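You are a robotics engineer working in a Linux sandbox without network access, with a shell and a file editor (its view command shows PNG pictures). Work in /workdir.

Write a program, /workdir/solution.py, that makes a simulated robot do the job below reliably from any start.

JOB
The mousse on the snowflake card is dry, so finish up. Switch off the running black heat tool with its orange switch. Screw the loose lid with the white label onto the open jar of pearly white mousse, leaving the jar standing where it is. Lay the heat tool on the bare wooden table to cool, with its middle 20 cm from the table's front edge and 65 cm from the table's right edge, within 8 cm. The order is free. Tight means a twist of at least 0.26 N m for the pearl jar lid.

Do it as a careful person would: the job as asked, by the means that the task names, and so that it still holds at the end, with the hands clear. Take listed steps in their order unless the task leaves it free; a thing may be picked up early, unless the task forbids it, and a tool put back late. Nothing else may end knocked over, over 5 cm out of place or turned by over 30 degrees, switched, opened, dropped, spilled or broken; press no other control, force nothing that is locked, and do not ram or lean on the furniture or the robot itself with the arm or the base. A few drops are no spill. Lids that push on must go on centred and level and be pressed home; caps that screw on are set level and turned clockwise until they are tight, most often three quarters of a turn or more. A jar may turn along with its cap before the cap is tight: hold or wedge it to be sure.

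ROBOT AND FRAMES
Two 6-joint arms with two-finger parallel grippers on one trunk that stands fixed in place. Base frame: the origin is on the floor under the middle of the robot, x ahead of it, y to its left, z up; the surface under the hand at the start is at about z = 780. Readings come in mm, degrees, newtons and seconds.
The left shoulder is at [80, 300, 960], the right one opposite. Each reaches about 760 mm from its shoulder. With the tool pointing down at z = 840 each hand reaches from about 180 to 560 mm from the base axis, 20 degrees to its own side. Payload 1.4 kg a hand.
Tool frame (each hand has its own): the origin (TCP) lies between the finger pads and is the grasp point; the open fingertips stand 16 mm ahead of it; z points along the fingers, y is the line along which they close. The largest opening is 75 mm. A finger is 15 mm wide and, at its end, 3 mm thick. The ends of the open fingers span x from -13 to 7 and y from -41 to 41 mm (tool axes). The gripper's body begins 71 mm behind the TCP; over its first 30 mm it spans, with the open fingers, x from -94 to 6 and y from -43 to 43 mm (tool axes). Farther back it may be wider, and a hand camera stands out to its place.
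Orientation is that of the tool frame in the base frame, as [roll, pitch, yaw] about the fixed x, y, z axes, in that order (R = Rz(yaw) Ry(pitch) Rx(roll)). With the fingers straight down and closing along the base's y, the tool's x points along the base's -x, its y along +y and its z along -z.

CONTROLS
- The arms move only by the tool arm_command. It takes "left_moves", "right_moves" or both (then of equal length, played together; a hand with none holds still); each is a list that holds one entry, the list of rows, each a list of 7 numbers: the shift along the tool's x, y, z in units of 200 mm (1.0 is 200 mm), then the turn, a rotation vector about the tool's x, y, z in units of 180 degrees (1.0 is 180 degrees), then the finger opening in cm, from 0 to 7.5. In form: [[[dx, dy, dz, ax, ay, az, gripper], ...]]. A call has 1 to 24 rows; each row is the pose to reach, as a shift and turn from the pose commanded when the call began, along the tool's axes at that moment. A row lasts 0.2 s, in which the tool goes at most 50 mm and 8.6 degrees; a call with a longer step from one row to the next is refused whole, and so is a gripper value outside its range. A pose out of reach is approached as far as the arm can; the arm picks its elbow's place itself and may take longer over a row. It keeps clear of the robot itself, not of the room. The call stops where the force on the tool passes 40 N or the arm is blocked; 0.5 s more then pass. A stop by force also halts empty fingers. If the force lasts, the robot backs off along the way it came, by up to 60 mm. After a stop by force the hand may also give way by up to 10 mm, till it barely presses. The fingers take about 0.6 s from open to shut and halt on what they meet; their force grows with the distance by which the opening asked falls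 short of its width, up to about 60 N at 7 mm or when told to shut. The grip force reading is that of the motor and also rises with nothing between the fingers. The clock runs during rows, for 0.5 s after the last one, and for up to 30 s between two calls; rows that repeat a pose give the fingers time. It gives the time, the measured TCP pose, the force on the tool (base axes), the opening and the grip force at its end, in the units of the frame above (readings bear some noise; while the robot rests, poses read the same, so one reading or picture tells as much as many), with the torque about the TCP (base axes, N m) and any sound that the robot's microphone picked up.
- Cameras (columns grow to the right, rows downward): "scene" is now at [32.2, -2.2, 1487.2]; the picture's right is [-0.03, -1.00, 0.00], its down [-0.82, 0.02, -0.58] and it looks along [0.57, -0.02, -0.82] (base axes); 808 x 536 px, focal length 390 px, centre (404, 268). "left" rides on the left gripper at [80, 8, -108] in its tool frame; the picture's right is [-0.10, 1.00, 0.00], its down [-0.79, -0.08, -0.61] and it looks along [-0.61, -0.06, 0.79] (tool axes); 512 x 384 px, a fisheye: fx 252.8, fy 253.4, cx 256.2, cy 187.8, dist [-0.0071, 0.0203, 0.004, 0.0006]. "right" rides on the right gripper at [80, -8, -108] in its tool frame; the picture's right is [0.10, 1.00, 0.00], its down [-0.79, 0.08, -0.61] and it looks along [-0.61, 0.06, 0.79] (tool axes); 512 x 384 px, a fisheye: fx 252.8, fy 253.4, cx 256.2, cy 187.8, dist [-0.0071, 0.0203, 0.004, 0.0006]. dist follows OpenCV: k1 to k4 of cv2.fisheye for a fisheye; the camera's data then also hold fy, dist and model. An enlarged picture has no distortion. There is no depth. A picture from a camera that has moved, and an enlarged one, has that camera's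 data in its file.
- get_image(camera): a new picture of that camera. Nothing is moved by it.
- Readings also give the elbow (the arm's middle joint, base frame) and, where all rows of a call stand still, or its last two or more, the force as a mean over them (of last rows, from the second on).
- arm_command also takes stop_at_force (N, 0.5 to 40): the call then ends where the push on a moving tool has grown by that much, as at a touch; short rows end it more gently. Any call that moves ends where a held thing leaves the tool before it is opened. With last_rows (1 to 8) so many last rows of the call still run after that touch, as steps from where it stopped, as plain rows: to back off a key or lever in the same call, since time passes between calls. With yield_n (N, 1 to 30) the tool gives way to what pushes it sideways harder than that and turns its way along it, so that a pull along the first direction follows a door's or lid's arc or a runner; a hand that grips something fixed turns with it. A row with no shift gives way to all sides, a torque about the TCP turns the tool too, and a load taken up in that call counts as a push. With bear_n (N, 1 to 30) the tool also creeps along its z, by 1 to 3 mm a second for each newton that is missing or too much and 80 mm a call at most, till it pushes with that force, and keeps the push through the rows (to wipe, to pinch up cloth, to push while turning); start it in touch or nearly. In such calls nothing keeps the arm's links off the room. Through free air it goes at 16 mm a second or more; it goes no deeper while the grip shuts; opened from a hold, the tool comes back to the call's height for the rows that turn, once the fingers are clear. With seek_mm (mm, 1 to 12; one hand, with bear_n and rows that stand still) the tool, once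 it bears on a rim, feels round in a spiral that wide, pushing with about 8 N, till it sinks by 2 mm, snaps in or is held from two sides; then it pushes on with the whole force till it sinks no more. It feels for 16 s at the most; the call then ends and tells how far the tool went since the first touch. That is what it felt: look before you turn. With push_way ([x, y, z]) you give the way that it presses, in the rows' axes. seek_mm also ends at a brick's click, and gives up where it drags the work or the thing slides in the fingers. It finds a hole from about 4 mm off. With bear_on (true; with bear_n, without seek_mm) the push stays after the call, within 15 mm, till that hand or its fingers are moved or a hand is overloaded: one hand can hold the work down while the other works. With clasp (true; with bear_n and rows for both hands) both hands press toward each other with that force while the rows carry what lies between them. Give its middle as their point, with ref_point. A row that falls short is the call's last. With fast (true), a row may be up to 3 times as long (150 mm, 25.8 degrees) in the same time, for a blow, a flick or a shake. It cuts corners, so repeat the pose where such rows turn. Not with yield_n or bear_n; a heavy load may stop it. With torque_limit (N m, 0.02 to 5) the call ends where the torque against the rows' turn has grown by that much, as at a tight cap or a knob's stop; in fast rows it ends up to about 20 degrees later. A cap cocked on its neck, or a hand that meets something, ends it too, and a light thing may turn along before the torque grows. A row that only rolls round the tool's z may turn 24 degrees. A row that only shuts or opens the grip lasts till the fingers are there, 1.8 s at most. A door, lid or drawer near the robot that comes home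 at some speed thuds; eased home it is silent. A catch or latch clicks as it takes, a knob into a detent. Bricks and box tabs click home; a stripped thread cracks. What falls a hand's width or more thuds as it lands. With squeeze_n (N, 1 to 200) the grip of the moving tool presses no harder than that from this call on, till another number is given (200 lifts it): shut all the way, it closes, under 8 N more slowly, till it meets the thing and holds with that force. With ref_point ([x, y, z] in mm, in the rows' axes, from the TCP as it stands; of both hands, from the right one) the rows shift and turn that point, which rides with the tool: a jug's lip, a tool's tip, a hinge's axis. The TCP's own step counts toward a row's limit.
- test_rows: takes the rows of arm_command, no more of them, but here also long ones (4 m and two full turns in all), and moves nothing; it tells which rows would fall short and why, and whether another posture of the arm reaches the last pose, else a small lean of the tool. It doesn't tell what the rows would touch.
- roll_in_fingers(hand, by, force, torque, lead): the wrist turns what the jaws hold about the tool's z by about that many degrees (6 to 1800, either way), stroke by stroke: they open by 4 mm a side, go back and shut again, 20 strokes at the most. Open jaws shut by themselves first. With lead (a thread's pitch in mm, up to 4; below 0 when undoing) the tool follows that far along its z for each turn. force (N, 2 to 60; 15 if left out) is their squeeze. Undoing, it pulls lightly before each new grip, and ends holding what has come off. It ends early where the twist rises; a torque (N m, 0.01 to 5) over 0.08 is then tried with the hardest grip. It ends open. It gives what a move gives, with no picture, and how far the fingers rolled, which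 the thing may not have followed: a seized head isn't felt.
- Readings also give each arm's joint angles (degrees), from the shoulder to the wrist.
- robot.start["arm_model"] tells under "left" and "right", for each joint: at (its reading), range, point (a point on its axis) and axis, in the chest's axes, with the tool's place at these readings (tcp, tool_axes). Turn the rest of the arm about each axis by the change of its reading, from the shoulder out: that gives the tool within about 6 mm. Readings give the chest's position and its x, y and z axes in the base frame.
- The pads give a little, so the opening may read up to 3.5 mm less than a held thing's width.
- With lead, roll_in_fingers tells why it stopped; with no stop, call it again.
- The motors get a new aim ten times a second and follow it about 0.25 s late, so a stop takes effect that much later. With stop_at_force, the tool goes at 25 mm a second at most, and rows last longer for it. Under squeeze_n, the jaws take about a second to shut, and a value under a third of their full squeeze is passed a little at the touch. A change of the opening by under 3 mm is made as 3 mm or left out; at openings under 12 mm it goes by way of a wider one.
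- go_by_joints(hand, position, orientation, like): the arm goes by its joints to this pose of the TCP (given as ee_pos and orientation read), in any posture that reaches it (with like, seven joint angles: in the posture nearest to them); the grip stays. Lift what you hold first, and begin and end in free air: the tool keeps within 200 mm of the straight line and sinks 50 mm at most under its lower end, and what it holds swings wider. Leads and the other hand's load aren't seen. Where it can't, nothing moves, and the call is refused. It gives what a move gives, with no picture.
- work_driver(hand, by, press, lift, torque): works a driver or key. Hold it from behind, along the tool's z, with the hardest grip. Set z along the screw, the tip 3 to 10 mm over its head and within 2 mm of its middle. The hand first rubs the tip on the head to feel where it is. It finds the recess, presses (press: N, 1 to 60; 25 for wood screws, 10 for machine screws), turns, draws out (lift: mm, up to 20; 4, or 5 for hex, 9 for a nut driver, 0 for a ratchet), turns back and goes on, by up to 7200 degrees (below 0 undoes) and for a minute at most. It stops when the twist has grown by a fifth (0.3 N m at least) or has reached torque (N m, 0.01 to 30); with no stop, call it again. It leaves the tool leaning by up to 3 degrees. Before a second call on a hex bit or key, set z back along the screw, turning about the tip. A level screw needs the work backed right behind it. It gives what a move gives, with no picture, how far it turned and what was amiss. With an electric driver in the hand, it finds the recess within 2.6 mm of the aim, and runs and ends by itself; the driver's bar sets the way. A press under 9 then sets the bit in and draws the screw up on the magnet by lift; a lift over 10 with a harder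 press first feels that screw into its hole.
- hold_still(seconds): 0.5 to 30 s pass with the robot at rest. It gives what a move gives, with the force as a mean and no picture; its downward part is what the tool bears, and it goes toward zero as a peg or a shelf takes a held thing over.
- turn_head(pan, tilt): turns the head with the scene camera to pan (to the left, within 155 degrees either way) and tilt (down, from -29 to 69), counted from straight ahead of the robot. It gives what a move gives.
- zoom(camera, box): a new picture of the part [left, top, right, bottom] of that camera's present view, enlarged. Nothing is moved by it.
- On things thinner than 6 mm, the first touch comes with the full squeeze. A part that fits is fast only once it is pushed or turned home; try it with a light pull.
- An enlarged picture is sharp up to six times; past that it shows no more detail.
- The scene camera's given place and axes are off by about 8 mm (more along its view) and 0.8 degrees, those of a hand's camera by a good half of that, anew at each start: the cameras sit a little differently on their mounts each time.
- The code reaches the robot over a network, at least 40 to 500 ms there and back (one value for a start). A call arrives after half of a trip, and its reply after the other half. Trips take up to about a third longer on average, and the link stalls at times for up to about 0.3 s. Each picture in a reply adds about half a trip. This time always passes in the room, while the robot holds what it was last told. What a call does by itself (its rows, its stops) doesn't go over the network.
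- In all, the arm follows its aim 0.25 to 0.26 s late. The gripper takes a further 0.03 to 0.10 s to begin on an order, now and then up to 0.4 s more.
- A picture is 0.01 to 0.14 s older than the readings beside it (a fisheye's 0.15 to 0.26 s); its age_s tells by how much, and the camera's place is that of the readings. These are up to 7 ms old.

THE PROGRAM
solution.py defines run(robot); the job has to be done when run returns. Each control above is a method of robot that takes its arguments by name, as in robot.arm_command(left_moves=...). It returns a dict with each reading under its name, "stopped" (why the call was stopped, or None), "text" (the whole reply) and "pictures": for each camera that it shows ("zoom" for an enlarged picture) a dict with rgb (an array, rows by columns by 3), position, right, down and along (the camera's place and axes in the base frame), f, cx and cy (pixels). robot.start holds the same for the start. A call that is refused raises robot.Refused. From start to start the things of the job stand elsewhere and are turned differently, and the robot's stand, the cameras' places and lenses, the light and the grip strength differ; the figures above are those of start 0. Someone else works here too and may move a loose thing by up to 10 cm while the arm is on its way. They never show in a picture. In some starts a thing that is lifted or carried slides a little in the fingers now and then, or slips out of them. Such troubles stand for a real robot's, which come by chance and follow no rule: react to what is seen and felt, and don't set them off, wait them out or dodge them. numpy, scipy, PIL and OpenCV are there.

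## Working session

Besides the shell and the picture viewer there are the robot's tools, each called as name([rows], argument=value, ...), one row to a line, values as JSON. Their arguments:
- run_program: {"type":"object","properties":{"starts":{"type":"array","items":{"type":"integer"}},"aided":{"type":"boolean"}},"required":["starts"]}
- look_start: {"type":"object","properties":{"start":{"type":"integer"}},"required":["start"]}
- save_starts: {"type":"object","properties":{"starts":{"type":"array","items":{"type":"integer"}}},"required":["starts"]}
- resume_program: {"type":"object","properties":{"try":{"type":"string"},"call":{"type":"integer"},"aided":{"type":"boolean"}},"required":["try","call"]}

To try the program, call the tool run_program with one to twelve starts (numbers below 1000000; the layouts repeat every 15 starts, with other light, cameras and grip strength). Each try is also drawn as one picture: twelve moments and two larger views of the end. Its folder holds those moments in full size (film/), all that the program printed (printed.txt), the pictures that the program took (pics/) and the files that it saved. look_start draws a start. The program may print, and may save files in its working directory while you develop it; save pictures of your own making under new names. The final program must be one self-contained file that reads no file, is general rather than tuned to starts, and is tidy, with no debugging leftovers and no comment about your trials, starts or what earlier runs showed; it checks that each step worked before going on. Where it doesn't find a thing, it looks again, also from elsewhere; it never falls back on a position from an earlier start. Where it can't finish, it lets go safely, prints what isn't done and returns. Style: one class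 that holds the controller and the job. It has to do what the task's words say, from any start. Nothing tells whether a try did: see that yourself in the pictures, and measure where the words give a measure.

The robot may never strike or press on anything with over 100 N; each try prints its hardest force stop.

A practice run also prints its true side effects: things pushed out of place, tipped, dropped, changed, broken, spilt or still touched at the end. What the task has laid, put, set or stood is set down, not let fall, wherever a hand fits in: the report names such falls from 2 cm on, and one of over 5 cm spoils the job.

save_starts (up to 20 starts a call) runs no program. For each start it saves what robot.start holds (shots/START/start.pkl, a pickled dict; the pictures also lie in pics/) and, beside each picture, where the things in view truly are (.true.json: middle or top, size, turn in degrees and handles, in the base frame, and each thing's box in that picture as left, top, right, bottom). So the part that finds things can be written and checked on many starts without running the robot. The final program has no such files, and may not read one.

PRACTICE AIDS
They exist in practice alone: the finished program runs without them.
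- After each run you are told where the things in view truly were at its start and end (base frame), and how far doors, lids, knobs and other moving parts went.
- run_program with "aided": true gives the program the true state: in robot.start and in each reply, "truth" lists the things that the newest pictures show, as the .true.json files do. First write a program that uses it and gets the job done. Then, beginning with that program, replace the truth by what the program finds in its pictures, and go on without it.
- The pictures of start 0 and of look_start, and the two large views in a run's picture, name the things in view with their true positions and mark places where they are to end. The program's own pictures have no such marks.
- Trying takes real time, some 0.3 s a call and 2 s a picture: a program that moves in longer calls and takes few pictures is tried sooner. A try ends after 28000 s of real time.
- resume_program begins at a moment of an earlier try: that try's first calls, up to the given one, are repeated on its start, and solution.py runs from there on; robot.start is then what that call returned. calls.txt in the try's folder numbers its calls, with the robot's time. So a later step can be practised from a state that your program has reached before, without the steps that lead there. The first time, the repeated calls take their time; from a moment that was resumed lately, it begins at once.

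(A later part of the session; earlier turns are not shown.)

```bash
cd /workdir && cat src/02_vision* src/03_tool*
```

```text
class Lid(NamedTuple):
    """The lid as seen: the middle of its label and the label's normal."""
    top: np.ndarray
    up: np.ndarray


def flat_view(pic, origin, u, v, us, vs):
    """The picture resampled on a plane: rows run along u, columns along v."""
    pixels = project(pic, origin + us[:, None, None] * u + vs[None, :, None] * v).astype(np.float32) - 0.5
    return cv2.remap(pic["rgb"], pixels[..., 0], pixels[..., 1], cv2.INTER_LINEAR).astype(np.float32)


def edge_place(profile, places):
    """Where a profile falls most steeply, to a fraction of a step."""
    slope = -gaussian_filter1d(profile, 1.5, order=1, mode="nearest")
    weight = np.clip(slope - 0.5 * slope.max(), 0, None)
    return weight @ places / (weight.sum() + 1e-9)


def find_fingertip(pic, p, R, side, opening):
    """The inner front corner of a fingertip as it appears in the tool's frame, or None."""
    step = 0.125
    xs, ys = np.arange(-20, 30, step), np.arange(-18, 22, step)
    flat = flat_view(pic, p + R @ [TIP[0], side * opening / 2, TIP[2]], R[:, 0], side * R[:, 1], xs, ys)[..., 0]
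    x, y = np.meshgrid(np.arange(-8, 4, step), np.arange(-4, 11, step), indexing="ij")
    finger = (x < 0) & (y > 0) & (y < 3.5 - 0.7 * x)
    fit = cv2.matchTemplate(flat, (~finger).astype(np.float32), cv2.TM_CCOEFF_NORMED)
    i, k = np.array(np.unravel_index(fit.argmax(), fit.shape)) + [64, 32]
    if fit.max() < 0.85:
        return None
    across = edge_place(flat[i - 56:i - 16, k - 16:k + 16].mean(0), ys[k - 16:k + 16])
    ahead = edge_place(-flat[i - 16:i + 16, k + 14:k + 22].mean(1), xs[i - 16:i + 16])
    return TIP + [ahead, side * (across + opening / 2), 0.0]


def circle_axes(normal):
    a = unit(np.cross(Y, normal))
    return a, np.cross(normal, a)


def level_view(pic, near, normal, reach, step):
    """The logarithm of a square flat view round a point, so that contrasts don't depend on the light."""
    grid = np.arange(-int(reach / step), int(reach / step) + 1) * step
    return np.log(flat_view(pic, near, *circle_axes(normal), grid, grid) + 10)


def match_ring(pic, image, near, normal, step, zones, depths=(0.0,)):
    """Search a level view for a ring pattern, as it would look at these depths behind the view's plane.

    Gives each depth's contrast and centre, the best first.
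    """
    eye, (a, b) = np.asarray(pic["position"], float), circle_axes(normal)
    half = int(1.2 * zones[-1][1] / step)
    found = []
    for depth in depths:
        scale = 1 + depth / ((eye - near) @ normal)
        r = np.hypot(*np.mgrid[-half:half + 1, -half:half + 1]) * step * scale
        rings = [((r > inner) & (r < outer), weight) for inner, outer, weight in zones]
        pattern = sum(ring * weight / max(ring.sum(), 1) for ring, weight in rings)
        fit = cv2.matchTemplate(image, pattern.astype(np.float32), cv2.TM_CCORR)
        along, across = (np.array(np.unravel_index(fit.argmax(), fit.shape)) - len(fit) // 2) * step
        found.append((fit.max(), eye + (near + along * a + across * b - eye) * scale))
    return sorted(found, key=lambda entry: -entry[0])


def fit_label(pic, centre, normal):
    """Refine centre and normal of the lid's round label from its outline; None where it doesn't fit."""
    grey = gaussian_filter(pic["rgb"].astype(np.float32).mean(2), 0.8)
    angles = np.linspace(0, 2 * np.pi, 240, endpoint=False)[:, None]
    for span in (3.0, 2.0, 1.0):
        a, b = circle_axes(normal)
        spokes, radii = np.cos(angles) * a + np.sin(angles) * b, LABEL_RADIUS + np.linspace(-span, span, 61)
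        values = sample(grey, project(pic, centre + spokes[:, None] * radii[:, None]))
        slope = -gaussian_filter1d(values, 2, axis=1, order=1, mode="nearest")
        peak, at = slope.max(1), slope.argmax(1)
        weight = np.clip(slope - 0.5 * peak[:, None], 0, None) * (np.abs(np.arange(61) - at[:, None]) < 15)
        clear = (peak > 0.35 * np.percentile(peak, 80)) & (at > 2) & (at < 58)
        if clear.mean() < 0.4:
            return None
        pixels = project(pic, centre + spokes * (weight @ radii / (weight.sum(1) + 1e-9))[:, None])[clear]

        def tilted(x):
            return unit(normal + (x[3] * a + x[4] * b) / 30)

        def misfit(x):
            return np.linalg.norm(on_plane(pic, pixels, x[:3], tilted(x)) - x[:3], axis=1) - LABEL_RADIUS

        fit = least_squares(misfit, np.r_[centre, 0, 0], loss="cauchy", f_scale=0.1)
        centre, normal = fit.x[:3], tilted(fit.x)
    return Lid(centre, normal) if np.sum(np.abs(fit.fun) < 0.25) > 0.55 * len(angles) else None


def find_label(pic, near, normal=Z, least=0.4):
    """The lid, whose label is expected near a point and is so much whiter than its border at least; or None."""
    for reach in (52, 70, 100, 170):
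        flat = whiteness(level_view(pic, near, normal, reach, 0.5))
        for contrast, centre in match_ring(pic, flat, near, normal, 0.5, LABEL_ZONES, np.arange(-32, 21, 4))[:4]:
            found = fit_label(pic, centre, normal) if contrast > least else None
            if found is not None:
                return found
    return None


def whiteness(flat):
    return flat.min(2)


def greyness(flat):
    """How far the colours of a level view depart from wood toward grey."""
    blue = flat[..., 2] - flat[..., :2].mean(2)
    return (blue - np.percentile(blue, 15)).clip(0, 0.28)


def find_rim(pic, near, normal=Z):
    """Centre of the jar's mouth, which is expected near a point; or None."""
    flat = greyness(level_view(pic, near, normal, 100, 1.0))
    contrast, near = match_ring(pic, flat, near, normal, 1.0, MOUSSE_ZONES)[0]
    if contrast < 0.08:
        return None
    flat = level_view(pic, near, normal, 55, 0.25)[..., 2]
    flat = np.minimum(flat, np.percentile(flat, 99))
    contrast, centre = match_ring(pic, flat, near, normal, 0.25, RIM_ZONES, np.arange(-14, 14.5, 0.7))[0]
    return centre if contrast > 0.1 else None


class HeatTool(NamedTuple):
    """The heat tool as seen: centre and axes (x to the nozzle, z to the rocker) of its orange ring."""
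    centre: np.ndarray
    frame: np.ndarray
    rocker_angle: float
    running: bool

    def at(self, point):
        return self.centre + point @ self.frame.T


def heat_tool_candidates(pic):
    """Places in a wide picture where something orange lies on something black, the likeliest first."""
    xs, ys, height = np.arange(200.0, 900, 2), np.arange(-600.0, 600, 2), TABLE_Z + 2 * TOOL_RADIUS + 8
    flat = flat_view(pic, height * Z, X, Y, xs, ys)
    red, green, blue = np.moveaxis(np.log(flat + 10), -1, 0)
    colour = gaussian_filter(np.minimum(red - green, 2 * (green - blue)).clip(0, 0.7), 2.5)
    round_about = gaussian_filter(np.log(flat.max(2) + 10), 9)
    return peaks(colour * (np.percentile(round_about, 90) - round_about).clip(0, 1.0), xs, ys, height, 4)


def orange_outlines(pic):
    """The outlines of the orange patches of a picture, in pixels."""
    rgb = gaussian_filter(pic["rgb"].astype(np.float32), (0.8, 0.8, 0))
    red, green, blue = np.moveaxis(np.log(rgb + 10), -1, 0)
    strength = (rgb[..., 0] - rgb[..., 2]) * ((red - green > 0.26) & (red - blue > 0.48))
    mask = strength > np.maximum(0.5 * cv2.dilate(strength, np.ones((7, 7))), 12)
    mask = cv2.resize(mask.astype(np.float32), None, fx=2, fy=2) > 0.45
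    outlines = cv2.findContours(mask.astype(np.uint8), cv2.RETR_EXTERNAL, cv2.CHAIN_APPROX_NONE)[0]
    return [(line[::len(line) // 200 + 1, 0] + 0.5) / 2 for line in outlines if cv2.contourArea(line) > 200]


def distances_to_lines(points, starts, ends):
    step, offset = ends - starts, points[:, None] - starts
    along = ((offset * step).sum(2) / ((step ** 2).sum(1) + 1e-9)).clip(0, 1)
    return np.linalg.norm(offset - along[..., None] * step, axis=2).min(1)


def fit_heat_tool(pic, ring, rocker, centre, yaw, doubt):
    """Fit the heat tool to the outlines of its ring and rocker; the height of centre is known within doubt."""
    eye, angles = np.asarray(pic["position"], float), np.radians(np.arange(-180, 181, 6))
    spokes = np.stack([0 * angles, np.sin(angles), np.cos(angles)], 1)
    scale = np.linalg.norm(eye - centre) / pic["f"]

    def pose(x):
        return x[:3], turn(Z, x[3]) @ turn(Y, x[4]) @ turn(X, x[5])

    def misfit(x, soft):
        (c, R), tipped = pose(x), turn(Y, x[6])
        facing = (spokes[:-1] + spokes[1:]) @ R.T @ (eye - c) > 2 * RING_RADIUS - 16
        edges = np.array([project(pic, c + (RING_RADIUS * spokes + s * RING_WIDTH / 2 * X) @ R.T) for s in (1, -1)])
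        top = ROCKER * [[1, 1, 1], [1, -1, 1], [-1, -1, 1], [-1, 1, 1]] @ tipped.T
        box = project(pic, c + (PIVOT + np.vstack([top, top - np.outer(top[:, 2] - 1, tipped @ Z)])) @ R.T)
        hull = box[cv2.convexHull(box.astype(np.float32), returnPoints=False)[:, 0]]
        off = np.r_[distances_to_lines(ring, np.vstack(edges[:, :-1][:, facing]), np.vstack(edges[:, 1:][:, facing])),
                    distances_to_lines(rocker, hull, np.roll(hull, 1, 0))] * scale
        priors = (c[2] - centre[2]) / doubt, x[4] / 2, x[5] / 10, x[6] / ROCKER_ON - 0.5
        return np.r_[np.sqrt(np.log1p((off / soft) ** 2)), priors]

    guess, x = np.r_[centre, yaw, 0, 0, ROCKER_ON / 2], np.zeros(7)
    for soft in (6.0, 1.5, 0.5):
        x = least_squares(lambda change: misfit(guess + change, soft), x, max_nfev=40).x
    strayed, x = np.linalg.norm(x[:4]) > 55, guess + x
    close = misfit(x, 0.9)[:-4] < 0.83
    if strayed or min(close[:len(ring)].mean(), close[len(ring):].mean()) < 0.55:
        return None
    return HeatTool(*pose(x), x[6], lamp_lit(pic, *pose(x)))


def find_heat_tool(pic, height, doubt):
    """The heat tool, whose axis is expected at this height within doubt; or None."""
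    outlines = orange_outlines(pic)
    shapes = [on_plane(pic, outline, (height + PIVOT[2] + 2) * Z) for outline in outlines]
    sizes = [sorted(cv2.minAreaRect(shape[:, :2].astype(np.float32))[1]) for shape in shapes]
    for i, k in itertools.permutations(range(len(outlines)), 2):
        middle = shapes[i].mean(0)
        gaps = np.linalg.norm(shapes[k] - middle, axis=1)
        if 8 < sizes[i][0] < 28 and 14 < sizes[i][1] < 60 and sizes[k][1] > 28 and 7 < gaps.min() < 42:
            ahead = unit(middle - shapes[k][gaps < gaps.min() + 3].mean(0))
            centre = middle - PIVOT[0] * ahead - (PIVOT[2] + 2) * Z
            found = fit_heat_tool(pic, outlines[k], outlines[i], centre, heading(ahead), doubt)
            if found is not None:
                return found
    return None


def lamp_lit(pic, centre, frame):
    """Whether the heat tool's pilot lamp shines."""
    grid = np.arange(-4, 4.1, 0.25)
    flat = gaussian_filter(flat_view(pic, centre + frame @ LAMP, frame[:, 0], frame[:, 1], grid, grid)[..., 1], 3)
    return flat.max() > 170
```

```bash
cd /workdir && cat src/04_scene* src/10_arm* src/20_cal*
```

```text
def peaks(score, xs, ys, height, count):
    """The places of the highest separate peaks of a map."""
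    places = []
    for _ in range(count):
        i, k = np.unravel_index(score.argmax(), score.shape)
        places.append(np.array([xs[i], ys[k], height]))
        score = np.where(np.hypot(xs[:, None] - xs[i], ys - ys[k]) < 55, -np.inf, score)
    return places


def disc_candidates(pic, height, measure, inner, outer):
    """Places in a wide picture where measure is higher within inner than all round at outer, the likeliest first."""
    xs, ys = np.arange(130.0, 720, 2), np.arange(-500.0, 500, 2)
    image = measure(np.log(flat_view(pic, height * Z, X, Y, xs, ys) + 10))
    i, k = np.mgrid[-25:26, -25:26] * 2.0
    r, sector = np.hypot(i, k), np.floor(np.arctan2(k, i) / np.pi * 4) % 8

    def mean_over(area):
        return cv2.filter2D(image, -1, (area / area.sum()).astype(np.float32))

    steps = [mean_over((sector == n) & (r < inner)) - mean_over((sector == n) & (np.abs(r - outer) < 3))
             for n in range(8)]
    return peaks(np.sort(steps, 0)[:5].mean(0), xs, ys, height, 4)


def find_table_corner(pic):
    """The table's front right corner and the table's axes (away from the robot, to the left, up), or None."""
    step, found = 4.0, []
    us, vs = np.arange(0.0, 1150, step), np.arange(-1250.0, 0, step)
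    for yaw in range(-15, 16):
        axes = turn(Z, yaw)
        flat = np.log(flat_view(pic, TABLE_Z * Z, axes[:, 0], axes[:, 1], us, vs) + 10)
        off = flat - np.median(flat[(us > 280) & (us < 420)][:, vs > -220], axis=(0, 1))
        wood = np.exp(-(off[..., 1].clip(None, 0) / 0.35) ** 2 - ((off[..., 0] - off[..., 2]) / 0.16) ** 2)
        front = gaussian_filter1d(wood, 1.5, axis=0, order=1).clip(0)[:, vs > -750].mean(1) * (us < 400)
        right = gaussian_filter1d(wood, 1.5, axis=1, order=1).clip(0)[us > us[front.argmax()]].mean(0) * (vs < -450)
        corner = axes @ [us[front.argmax()], vs[right.argmax()], TABLE_Z]
        found.append((front.max() + right.max(), min(front.max(), right.max()), corner, axes))
    _, weakest, corner, axes = max(found, key=lambda entry: entry[0])
    return (corner, axes) if weakest > 0.025 else None


def clearance_map(pic, middle, ignored):
    """A function that tells how far points near middle lie from anything but bare wood and thin cord.

    What hides the table within a tool's radius of the ignored points doesn't count.
    """
    step = 2.0
    grid = np.arange(-360, 361, step)

    def cells(points):
        return ((points - middle)[..., 1::-1] - grid[0]) / step

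    flat = np.log(gaussian_filter(flat_view(pic, middle, X, Y, grid, grid), (1, 1, 0)) + 10)
    warmth, near = flat[..., 0] - flat[..., 2], np.abs(grid) < 120
    taken = (warmth < np.percentile(warmth[near][:, near], 70) - 0.2).astype(np.uint8)
    hidden = np.zeros_like(taken)
    cv2.polylines(hidden, [cells(on_plane(pic, project(pic, ignored), middle)).astype(np.int32)], False, 1,
                  int(2 * (TOOL_RADIUS + 10) / step))
    taken = taken[tuple(distance_transform_edt(hidden, return_distances=False, return_indices=True))]
    taken = cv2.morphologyEx(taken, cv2.MORPH_OPEN, cv2.getStructuringElement(cv2.MORPH_ELLIPSE, (9, 9)))
    room = distance_transform_edt(1 - taken) * step
    return lambda points: sample(room, cells(points) + 0.5)


class CraftJob:
    def __init__(self, robot):
        self.robot = robot
        self.state = dict(robot.start)
        self.views = dict(robot.start["pictures"])
        self.chain = {hand: self.read_chain(hand) for hand in ("left", "right")}
        self.slack = {hand: np.zeros(6) for hand in self.chain}
        self.grip = {hand: OPEN for hand in self.chain}
        self.aim = {hand: self.joints(hand) for hand in self.chain}
        self.mounts = {hand: self.read_mount(hand) for hand in self.chain}
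        self.calibrated = set()
        self.goal = self.room = self.jar = None
        self.laid = self.seated = False
        self.torques = []

    # ---------------------------------------------------------------- kinematics

    def read_chain(self, hand):
        model, chest = self.state["arm_model"][hand], np.array(self.state["chest position"])
        chain = {key: np.array(model[key], float)[JOINTS] for key in ("at", "range", "point", "axis")}
        chain.update(point=chain["point"] + chest, axis=unit(chain["axis"]), tcp=np.array(model["tcp"]) + chest,
                     tool=Rotation.from_matrix(np.array(model["tool_axes"]).T).as_matrix())
        return chain

    def read_mount(self, hand):
        (p, R), pic = self.pose(hand), self.views[hand]
        return (pic["position"] - p) @ R, R.T @ camera_axes(pic)

    def forward(self, hand, q):
        """Tool pose and Jacobian at these joint angles."""
        chain, R, t, axes, points = self.chain[hand], np.eye(3), np.zeros(3), [], []
        for axis, point, angle in zip(chain["axis"], chain["point"], np.radians(q - chain["at"])):
            axes.append(R @ axis)
            points.append(R @ point + t)
            step = cv2.Rodrigues(axis * angle)[0]
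            t, R = t + R @ (point - step @ point), R @ step
        p = R @ chain["tcp"] + t
        return p, R @ chain["tool"], np.vstack([np.cross(axes, p - np.array(points)).T, 200 * np.array(axes).T])

    def inverse(self, hand, p, R, q):
        """Joint angles near q for this pose, and by how much they miss it."""
        for _ in range(40):
            p_now, R_now, J = self.forward(hand, q)
            error = np.r_[p - p_now, 200 * np.radians(rotvec(R @ R_now.T))]
            if np.linalg.norm(error) < 0.01:
                break
            step = np.degrees(np.linalg.solve(J.T @ J + 4 * np.eye(6), J.T @ error))
            q = q + step / max(1.0, np.abs(step).max() / 15)
        return q, np.linalg.norm(error)

    def reaches(self, hand, p, R, elbow=28.0):
        chain = self.chain[hand]
        q, miss = self.inverse(hand, p, R, chain["at"])
        inside = np.all((q > chain["range"][:, 0] + 4) & (q < chain["range"][:, 1] - 4))
        return miss < 0.5 and inside and q[2] > elbow

    def pose(self, hand):
        return (np.array(self.state[hand + "_ee_pos"], float),
                Rotation.from_euler("xyz", self.state[hand + "_orientation"], degrees=True).as_matrix())

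    def joints(self, hand):
        return self.inverse(hand, *self.pose(hand), np.array(self.state[hand + "_joint angles"])[JOINTS])[0]

    def width(self, hand):
        return self.state[hand + "_grip_width"]

    def force(self, hand):
        return np.array(self.state.get(hand + "_mean force", self.state[hand + "_wrist_force"]), float)

    def torque(self, hand):
        return np.array(self.state[hand + "_torque"], float)

    def azimuth(self, hand, point):
        """The heading of a point from the axis round which the arm swings."""
        return heading(point - self.chain[hand]["point"][0])

    # ---------------------------------------------------------------- motion

    def take(self, reply):
        self.state = {**{key: value for key, value in self.state.items() if "mean force" not in key}, **reply}
        return reply

    def moves(self, hand, steps):
        """The rows of a call. Each step is a shift in mm and a turn in degrees, in the tool's axes."""
        return {hand + "_moves": [[[*(np.asarray(shift) / 200).tolist(), *(np.asarray(angle) / 180).tolist(),
                                    float(self.grip[hand])] for shift, angle in steps]]}

    def send(self, hand, steps, **options):
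        return self.take(self.robot.arm_command(**self.moves(hand, steps), **options))

    def steps(self, hand, start, aims):
        p0, R0, _ = self.forward(hand, start)
        return [((p - p0) @ R0, rotvec(R0.T @ R)) for p, R, _ in (self.forward(hand, aim) for aim in aims)]

    def allows(self, hand, aims):
        """Whether the robot would take these aims; it refuses those that lie too near its own body."""
        moves = self.moves(hand, self.steps(hand, self.aim[hand], aims))
        return "fall short" not in self.robot.test_rows(**moves)["text"]

    def steer(self, hand, start, aims, rest):
        """Send the joints' aims on from start through aims, in steps that a row can take; a stop is a mishap."""
        path = [start]
        for aim in aims + aims[-1:] * rest:
            shift, angle = np.linalg.norm(self.steps(hand, path[-1], [aim])[0], axis=1)
            path += list(np.linspace(path[-1], aim, int(max(shift / 40, angle / 7.7)) + 2)[1:])
        for first in range(0, len(path) - 1, 24):
            start, *part = path[first:first + 25]
            stopped = self.send(hand, self.steps(hand, start, part))["stopped"]
            q = self.joints(hand)
            aim = self.strained(hand, q, -self.force(hand), -1000 * self.torque(hand)) if stopped else part[-1]
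            self.aim[hand], self.slack[hand] = aim, np.clip(aim - q, -DEAD_BAND, DEAD_BAND)
            if stopped:
                raise Mishap(f"the {hand} hand was stopped: {stopped}")

    def follow(self, hand, poses):
        """Lead the tool through poses, aiming each joint ahead by its dead band."""
        for first in range(0, len(poses), 22):
            q, slack, aims = self.joints(hand), self.slack[hand], []
            start = q + slack
            for p, R in poses[first:first + 22]:
                ahead = self.inverse(hand, p, R, q)[0]
                q, slack = ahead, np.clip(slack + 12 * (ahead - q), -DEAD_BAND, DEAD_BAND)
                aims.append(q + slack)
            self.steer(hand, start, aims, 1)

    def strained(self, hand, q, force, torque):
        """The aims by which the soft joints, standing at q, make the tool exert a force and a torque (N mm)."""
        return q + np.degrees(self.forward(hand, q)[2].T @ np.r_[force, torque / 200] / 1000 / STIFFNESS)

    def bear(self, hand, poses, forces, point):
        """Lead the tool through poses while a point of it exerts these forces."""
        q, aims = self.joints(hand), []
        for (p, R), force in zip(poses, forces):
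            q = self.inverse(hand, p, R, q)[0]
            aims.append(self.strained(hand, q, force, np.cross(R @ point, force)))
        if not self.allows(hand, aims):
            raise Cramped(f"the {hand} arm has no room to push")
        self.steer(hand, self.aim[hand], aims, 3)

    def relax(self, hand):
        """End a push by drawing the joints' aims back to where the joints are."""
        q = self.joints(hand)
        if np.any(np.abs(self.aim[hand] - q) > DEAD_BAND + 1.0):
            self.steer(hand, self.aim[hand], list(np.linspace(self.aim[hand], q, 5)[1:]), 3)

    def move(self, hand, p, R=None, pace=25.0):
        """Go straight to a pose, at most pace mm a row."""
        p0, R0 = self.pose(hand)
        angle = np.zeros(3) if R is None else rotvec(R @ R0.T)
        count = int(max(np.linalg.norm(p - p0) / pace, np.linalg.norm(angle) / 6.0)) + 1
        shares = np.arange(1, count + 1) / count
        self.follow(hand, [(p0 + s * (p - p0), turn(angle, s) @ R0) for s in shares])

    def settle(self, hand, p, R, within=1.0, pace=25.0):
        """Go to a pose and correct till the readings agree with it."""
        for _ in range(4):
            self.move(hand, p, R, pace)
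            p_now, R_now = self.pose(hand)
            if np.linalg.norm(p - p_now) < within and np.linalg.norm(rotvec(R @ R_now.T)) < max(within, 0.7):
                break

    def set_grip(self, hand, opening, **options):
        self.grip[hand] = opening
        self.send(hand, [(np.zeros(3), np.zeros(3))] * 2, **options)
        return self.width(hand)

    # ---------------------------------------------------------------- pictures

    def view(self, camera):
        """The data of a camera as it now stands."""
        if camera == "scene":
            return self.views[camera]
        (p, R), (place, axes) = self.pose(camera), self.mounts[camera]
        right, down, along = (R @ axes).T
        return {**self.views[camera], "position": p + R @ place, "right": right, "down": down, "along": along}

    def turn_head(self, pan, tilt):
        self.take(self.robot.turn_head(pan=float(pan), tilt=float(tilt)))
        return self.survey()

    def survey(self):
        self.views["scene"] = self.robot.get_image(camera="scene")["pictures"]["scene"]
        return self.views["scene"]

    def zoom(self, camera, point, radius):
        """An enlarged picture of what lies within radius of a point."""
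        view = self.view(camera)
        rows, columns = view["rgb"].shape[:2]
        half = min(view["f"] * np.arctan(radius / np.linalg.norm(point - view["position"])), rows / 2 - 1)
        u, v = np.clip(project(view, point), half, [columns - half, rows - half])
        box = [int(round(edge)) for edge in (u - half, v - half, u + half, v + half)]
        return self.robot.zoom(camera=camera, box=box)["pictures"]["zoom"]

    def close_up(self, camera, point, radius):
        """An enlarged picture, with the camera's place corrected."""
        return {**self.zoom(camera, point, radius), "position": self.view(camera)["position"]}

    def calibrate(self, hand):
        """Correct the place of a hand's camera by where it sees the fingertips."""
        for spot in ([270, 330, 880], [250, 240, 870], [300, 380, 870], [330, 270, 890]):
            if hand in self.calibrated:
                return
            self.move(hand, on_side(hand, spot), pointing(0))
            p, R = self.pose(hand)
            pic = self.close_up(hand, p + R @ TIP, 62)
            tips = [find_fingertip(pic, p, R, finger, self.width(hand)) for finger in (1, -1)]
            if tips[0] is not None and tips[1] is not None:
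                place, axes = self.mounts[hand]
                corrected = TIP - self.width(hand) / (tips[0][1] - tips[1][1]) * (np.mean(tips, 0) - place)
                if np.linalg.norm(corrected - place) < 20 and abs(tips[0][0] - tips[1][0]) < 2.5:
                    self.mounts[hand] = corrected, axes
                    self.calibrated.add(hand)

    def wide_views(self):
        """Wide pictures of the table, one after the other: from the head, then from the hands."""
        for pan in (0, -25, 25):
            yield "scene", self.turn_head(pan, 55)
        for hand in ("right", "left"):
            self.move(hand, on_side(hand, [380, 170, 1000]), pointing(-25 if hand == "left" else 25, 15))
            yield hand, self.robot.get_image(camera=hand)["pictures"][hand]
            self.park(hand)

    def spot(self, name, candidates, radius, recognise):
        """Enlarge the candidates of one wide view after the other till the thing is recognised."""
        for camera, pic in self.wide_views():
            for place in candidates(pic):
                found = recognise(self.close_up(camera, place, radius), place)
                if found is not None:
                    return found
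        raise Unfinished(f"{name} is not to be seen")

    def park(self, hand):
        """Raise a hand and draw it back to its own side, out of the head camera's way."""
        p, R = self.pose(hand)
        parked = on_side(hand, PARKED)
        if np.linalg.norm(p - parked) > 15:
            if p[2] < 880:
                self.move(hand, p - R[:, 2] * min((885 - p[2]) / -R[2, 2], 110), R, pace=15)
            self.move(hand, parked, pointing(0))

    def set_down(self, hand):
        """Lower the hand till what it holds rests on something, and ease off."""
        lags = []
        p, R = self.pose(hand)
        while len(lags) < (2 if p[2] < TABLE_Z + 42 else 4) and p[2] > TABLE_Z:
            self.move(hand, p - 6 * Z, R, pace=2.5)
            lag = 6 - (p[2] - self.pose(hand)[0][2])
            lags = lags + [lag] if lag > 3.5 else []
            p, R = self.pose(hand)
        self.send(hand, [(0.8 * sum(lags) * R[2], np.zeros(3))] * 2)

    def holds(self, hand):
        return self.grip[hand] == 0 and self.width(hand) > 30

    def let_go(self, hand):
        """Set down whatever a hand holds, open it and park it."""
        self.relax(hand)
        if self.holds(hand):
            self.set_down(hand)
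        if self.grip[hand] != OPEN:
            self.set_grip(hand, OPEN)
        self.park(hand)
```

```bash
cd /workdir && cat src/30_tool* src/50_job*
```

```text
    # ---------------------------------------------------------------- the heat tool

    def spot_heat_tool(self):
        return self.spot("the heat tool", heat_tool_candidates, 75,
                         lambda pic, _: find_heat_tool(pic, TABLE_Z + TOOL_RADIUS + 3, 4))

    def handy_yaw(self, point, direction):
        """The heading of a line, taken the way round that suits the right arm at this point."""
        azimuth = self.azimuth("right", point)
        return azimuth + (heading(direction) - azimuth + 90) % 180 - 90

    def waist_pose(self, tool, away):
        """The right hand's pose that straddles the heat tool, leaning as far as reach demands."""
        target = tool.at(WAIST)
        for lean in range(34, 52, 2):
            R = pointing(self.handy_yaw(target, tool.frame[:, 0]), lean)
            if self.reaches("right", target, R, 46):
                return target + away * unit(Z - R[:, 2]), R
        raise Unfinished("the heat tool is out of reach")

    def rocker_pose(self, tool, away):
        """The right hand's pose that has one fingertip on each end of the rocker, leaning as far as reach demands."""
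        across = self.handy_yaw(tool.centre, tool.frame[:, 1])
        level = turn(tool.frame[:, 1], -2.0 * np.sign(tool.rocker_angle)) @ tilting(Z, tool.frame[:, 2])
        for lean in range(0, 31, 3):
            R = level @ pointing(across, lean)
            p = tool.at(ROCKER_TOP + away * Z) - R @ FINGER_END
            if self.reaches("right", p, R):
                return p, R
        raise Unfinished("the switch is out of reach")

    def look_at_heat_tool(self, tool):
        for radius in (55, 130):
            found = find_heat_tool(self.close_up("right", tool.at(PIVOT / 2), radius), tool.centre[2], 20)
            if found is not None:
                return found
        raise Mishap("the hand's camera doesn't show the heat tool")

    def home_in(self, tool, pose, distances):
        """Come nearer to a pose at the heat tool by steps, following the tool with the hand's camera."""
        for away in distances:
            for _ in range(3):
                self.settle("right", *pose(tool, away), within=away / 12)
                before, tool = tool, self.look_at_heat_tool(tool)
                if np.linalg.norm(tool.centre - before.centre) < away / 4:
                    break
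        return tool

    def level_rocker(self, tool, push):
        """Press the rocker into its middle position; the second fingertip keeps it from going beyond."""
        self.settle("right", *self.rocker_pose(tool, 6), within=1.0, pace=5)
        p, R = self.rocker_pose(tool, 1.5)
        way = -tool.frame @ turn(Y, 6.0 * np.sign(tool.rocker_angle)) @ Z
        self.bear("right", [(p, R)] * 2, np.outer([1.0, 2.0], way), FINGER_END)
        self.bear("right", [(p, R)] * 5, np.outer(np.linspace(2, push, 6)[1:], way), FINGER_END)
        self.bear("right", [(p, R)] * 5, np.outer(np.linspace(push, 0, 6)[1:], way), FINGER_END)
        self.move("right", *self.rocker_pose(tool, 22), pace=8)

    def switch_off(self):
        """One go at switching the heat tool off; True if it is seen to be off."""
        tool = self.spot_heat_tool()
        if not tool.running:
            return True
        self.calibrate("right")
        self.move("right", *self.rocker_pose(tool, 80))
        self.set_grip("right", 1.4)
        tool = self.home_in(tool, self.rocker_pose, (50,))
        for push in (12, 16, 21, 26, 32):
            tool = self.home_in(tool, self.rocker_pose, (22,))
            if not tool.running:
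                break
            self.level_rocker(tool, push)
        self.let_go("right")
        return False

    def find_goal(self):
        """The place on the table where the heat tool's middle belongs."""
        for pan, tilt in ((-45, 48), (-60, 42), (-30, 55)):
            found = find_table_corner(self.turn_head(pan, tilt))
            if found is not None:
                return found[0] + found[1] @ GOAL_FROM_CORNER
        raise Unfinished("the table's edges are not to be seen")

    def choose_bed(self, frame, R):
        """The place near the goal, and the turn of the heat tool, that leave the most bare wood round it."""
        beds = []
        for angle in range(-90, 91, 6):
            turned = turn(Z, angle)
            if all(self.reaches("right", self.goal + turned @ frame @ (WAIST - TOOL_MIDDLE) + height * Z, turned @ R)
                   for height in (20, 90)):
                for shift in itertools.product(range(-24, 25, 8), range(-24, 25, 8), (0,)):
                    gaps = self.room(self.goal + shift + (TOOL_PARTS - TOOL_MIDDLE) @ (turned @ frame).T) - TOOL_GIRTHS
                    cost = np.sum((65 - gaps).clip(0) ** 2) + np.sum(np.square(shift)) + 2 * abs(angle)
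                    beds.append((cost, self.goal + shift, angle))
        if not beds:
            raise Unfinished("the heat tool's place is out of reach")
        return min(beds, key=lambda bed: bed[0])[1:]

    def carry_heat_tool(self, spotted):
        """Take the heat tool by its waist, raise its nozzle off the card first, carry it low and set it down."""
        self.move("right", *self.waist_pose(spotted, 120))
        tool = self.home_in(spotted, self.waist_pose, (85, 45))
        p, R = self.waist_pose(tool, 0)
        middle = tool.at(TOOL_MIDDLE)
        bed, angle = self.choose_bed(tool.frame, R)
        unmoved = np.linalg.norm(tool.centre - spotted.centre) < 35
        shift = (bed - (spotted.at(TOOL_MIDDLE) if unmoved else middle)) * [1, 1, 0]
        self.settle("right", p, R, within=2.5, pace=8)
        if abs(self.set_grip("right", 0, squeeze_n=SQUEEZE) - 2 * TOOL_RADIUS) > 6:
            raise Mishap("the fingers missed the heat tool")
        (p, R), heel = self.pose("right"), tool.at(HEEL)

        def carried(share, pitch, lift):
            raised, turned = turn(tool.frame[:, 1], -pitch), turn(Z, share * angle)
            return (middle + share * shift + lift * Z + turned @ (heel + raised @ (p - heel) - middle),
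                    turned @ raised @ R)

        self.bear("right", [carried(0, pitch, 0) for pitch in (1, 2.5, 4, 5.5)],
                  np.outer([0.4, 0.7, 1, 1], TOOL_WEIGHT * Z), (middle - p) @ R)
        self.settle("right", *carried(0, 6, 16), within=5, pace=4)
        shares = np.linspace(0, 1, int(max(np.linalg.norm(shift) / 12, abs(angle) / 3)) + 2)[1:]
        self.follow("right", [carried(share, 6, 16) for share in shares])
        self.move("right", *carried(1, 1.5, 6), pace=4)
        self.let_go("right")

    def lay_heat_tool(self):
        """One go at laying the heat tool in its place; True if it is seen to lie there."""
        if self.goal is None:
            self.goal = self.find_goal()
        tool = self.spot_heat_tool()
        if self.laid and np.linalg.norm((tool.at(TOOL_MIDDLE) - self.goal)[:2]) < 48:
            if np.all(self.room(tool.at(TOOL_PARTS)) > TOOL_GIRTHS):
                return True
        self.laid = False
        self.room = clearance_map(self.turn_head(-15, 58), self.goal, tool.at(TOOL_PARTS[:-1]))
        self.calibrate("right")
        self.carry_heat_tool(tool)
        self.laid = True
        return False

    # ---------------------------------------------------------------- the job

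    def clear_hands(self):
        for hand in self.chain:
            for _ in range(3):
                try:
                    self.let_go(hand)
                    break
                except (Mishap, self.robot.Refused) as trouble:
                    print(f"While clearing the {hand} hand: {trouble}")

    def attempt(self, step):
        """Repeat a step till it is seen to be done; False if that can't be reached."""
        for _ in range(8):
            try:
                if step():
                    return True
            except (Mishap, Unfinished, self.robot.Refused) as trouble:
                print(f"Trouble: {trouble}")
                self.clear_hands()
                if isinstance(trouble, Unfinished):
                    break
        return False

    def run(self):
        """The switch is within easy reach only once the tool is laid. A second round checks that all still holds."""
        steps = {"laying the heat tool in its place": self.lay_heat_tool,
                 "switching the heat tool off": self.switch_off,
                 "screwing the lid on tight": self.close_jar}
        self.clear_hands()
        for _ in range(2):
            undone = [name for name, step in steps.items() if not self.attempt(step)]
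        print("Not done: " + "; ".join(undone) if undone else "The job is done.")
```

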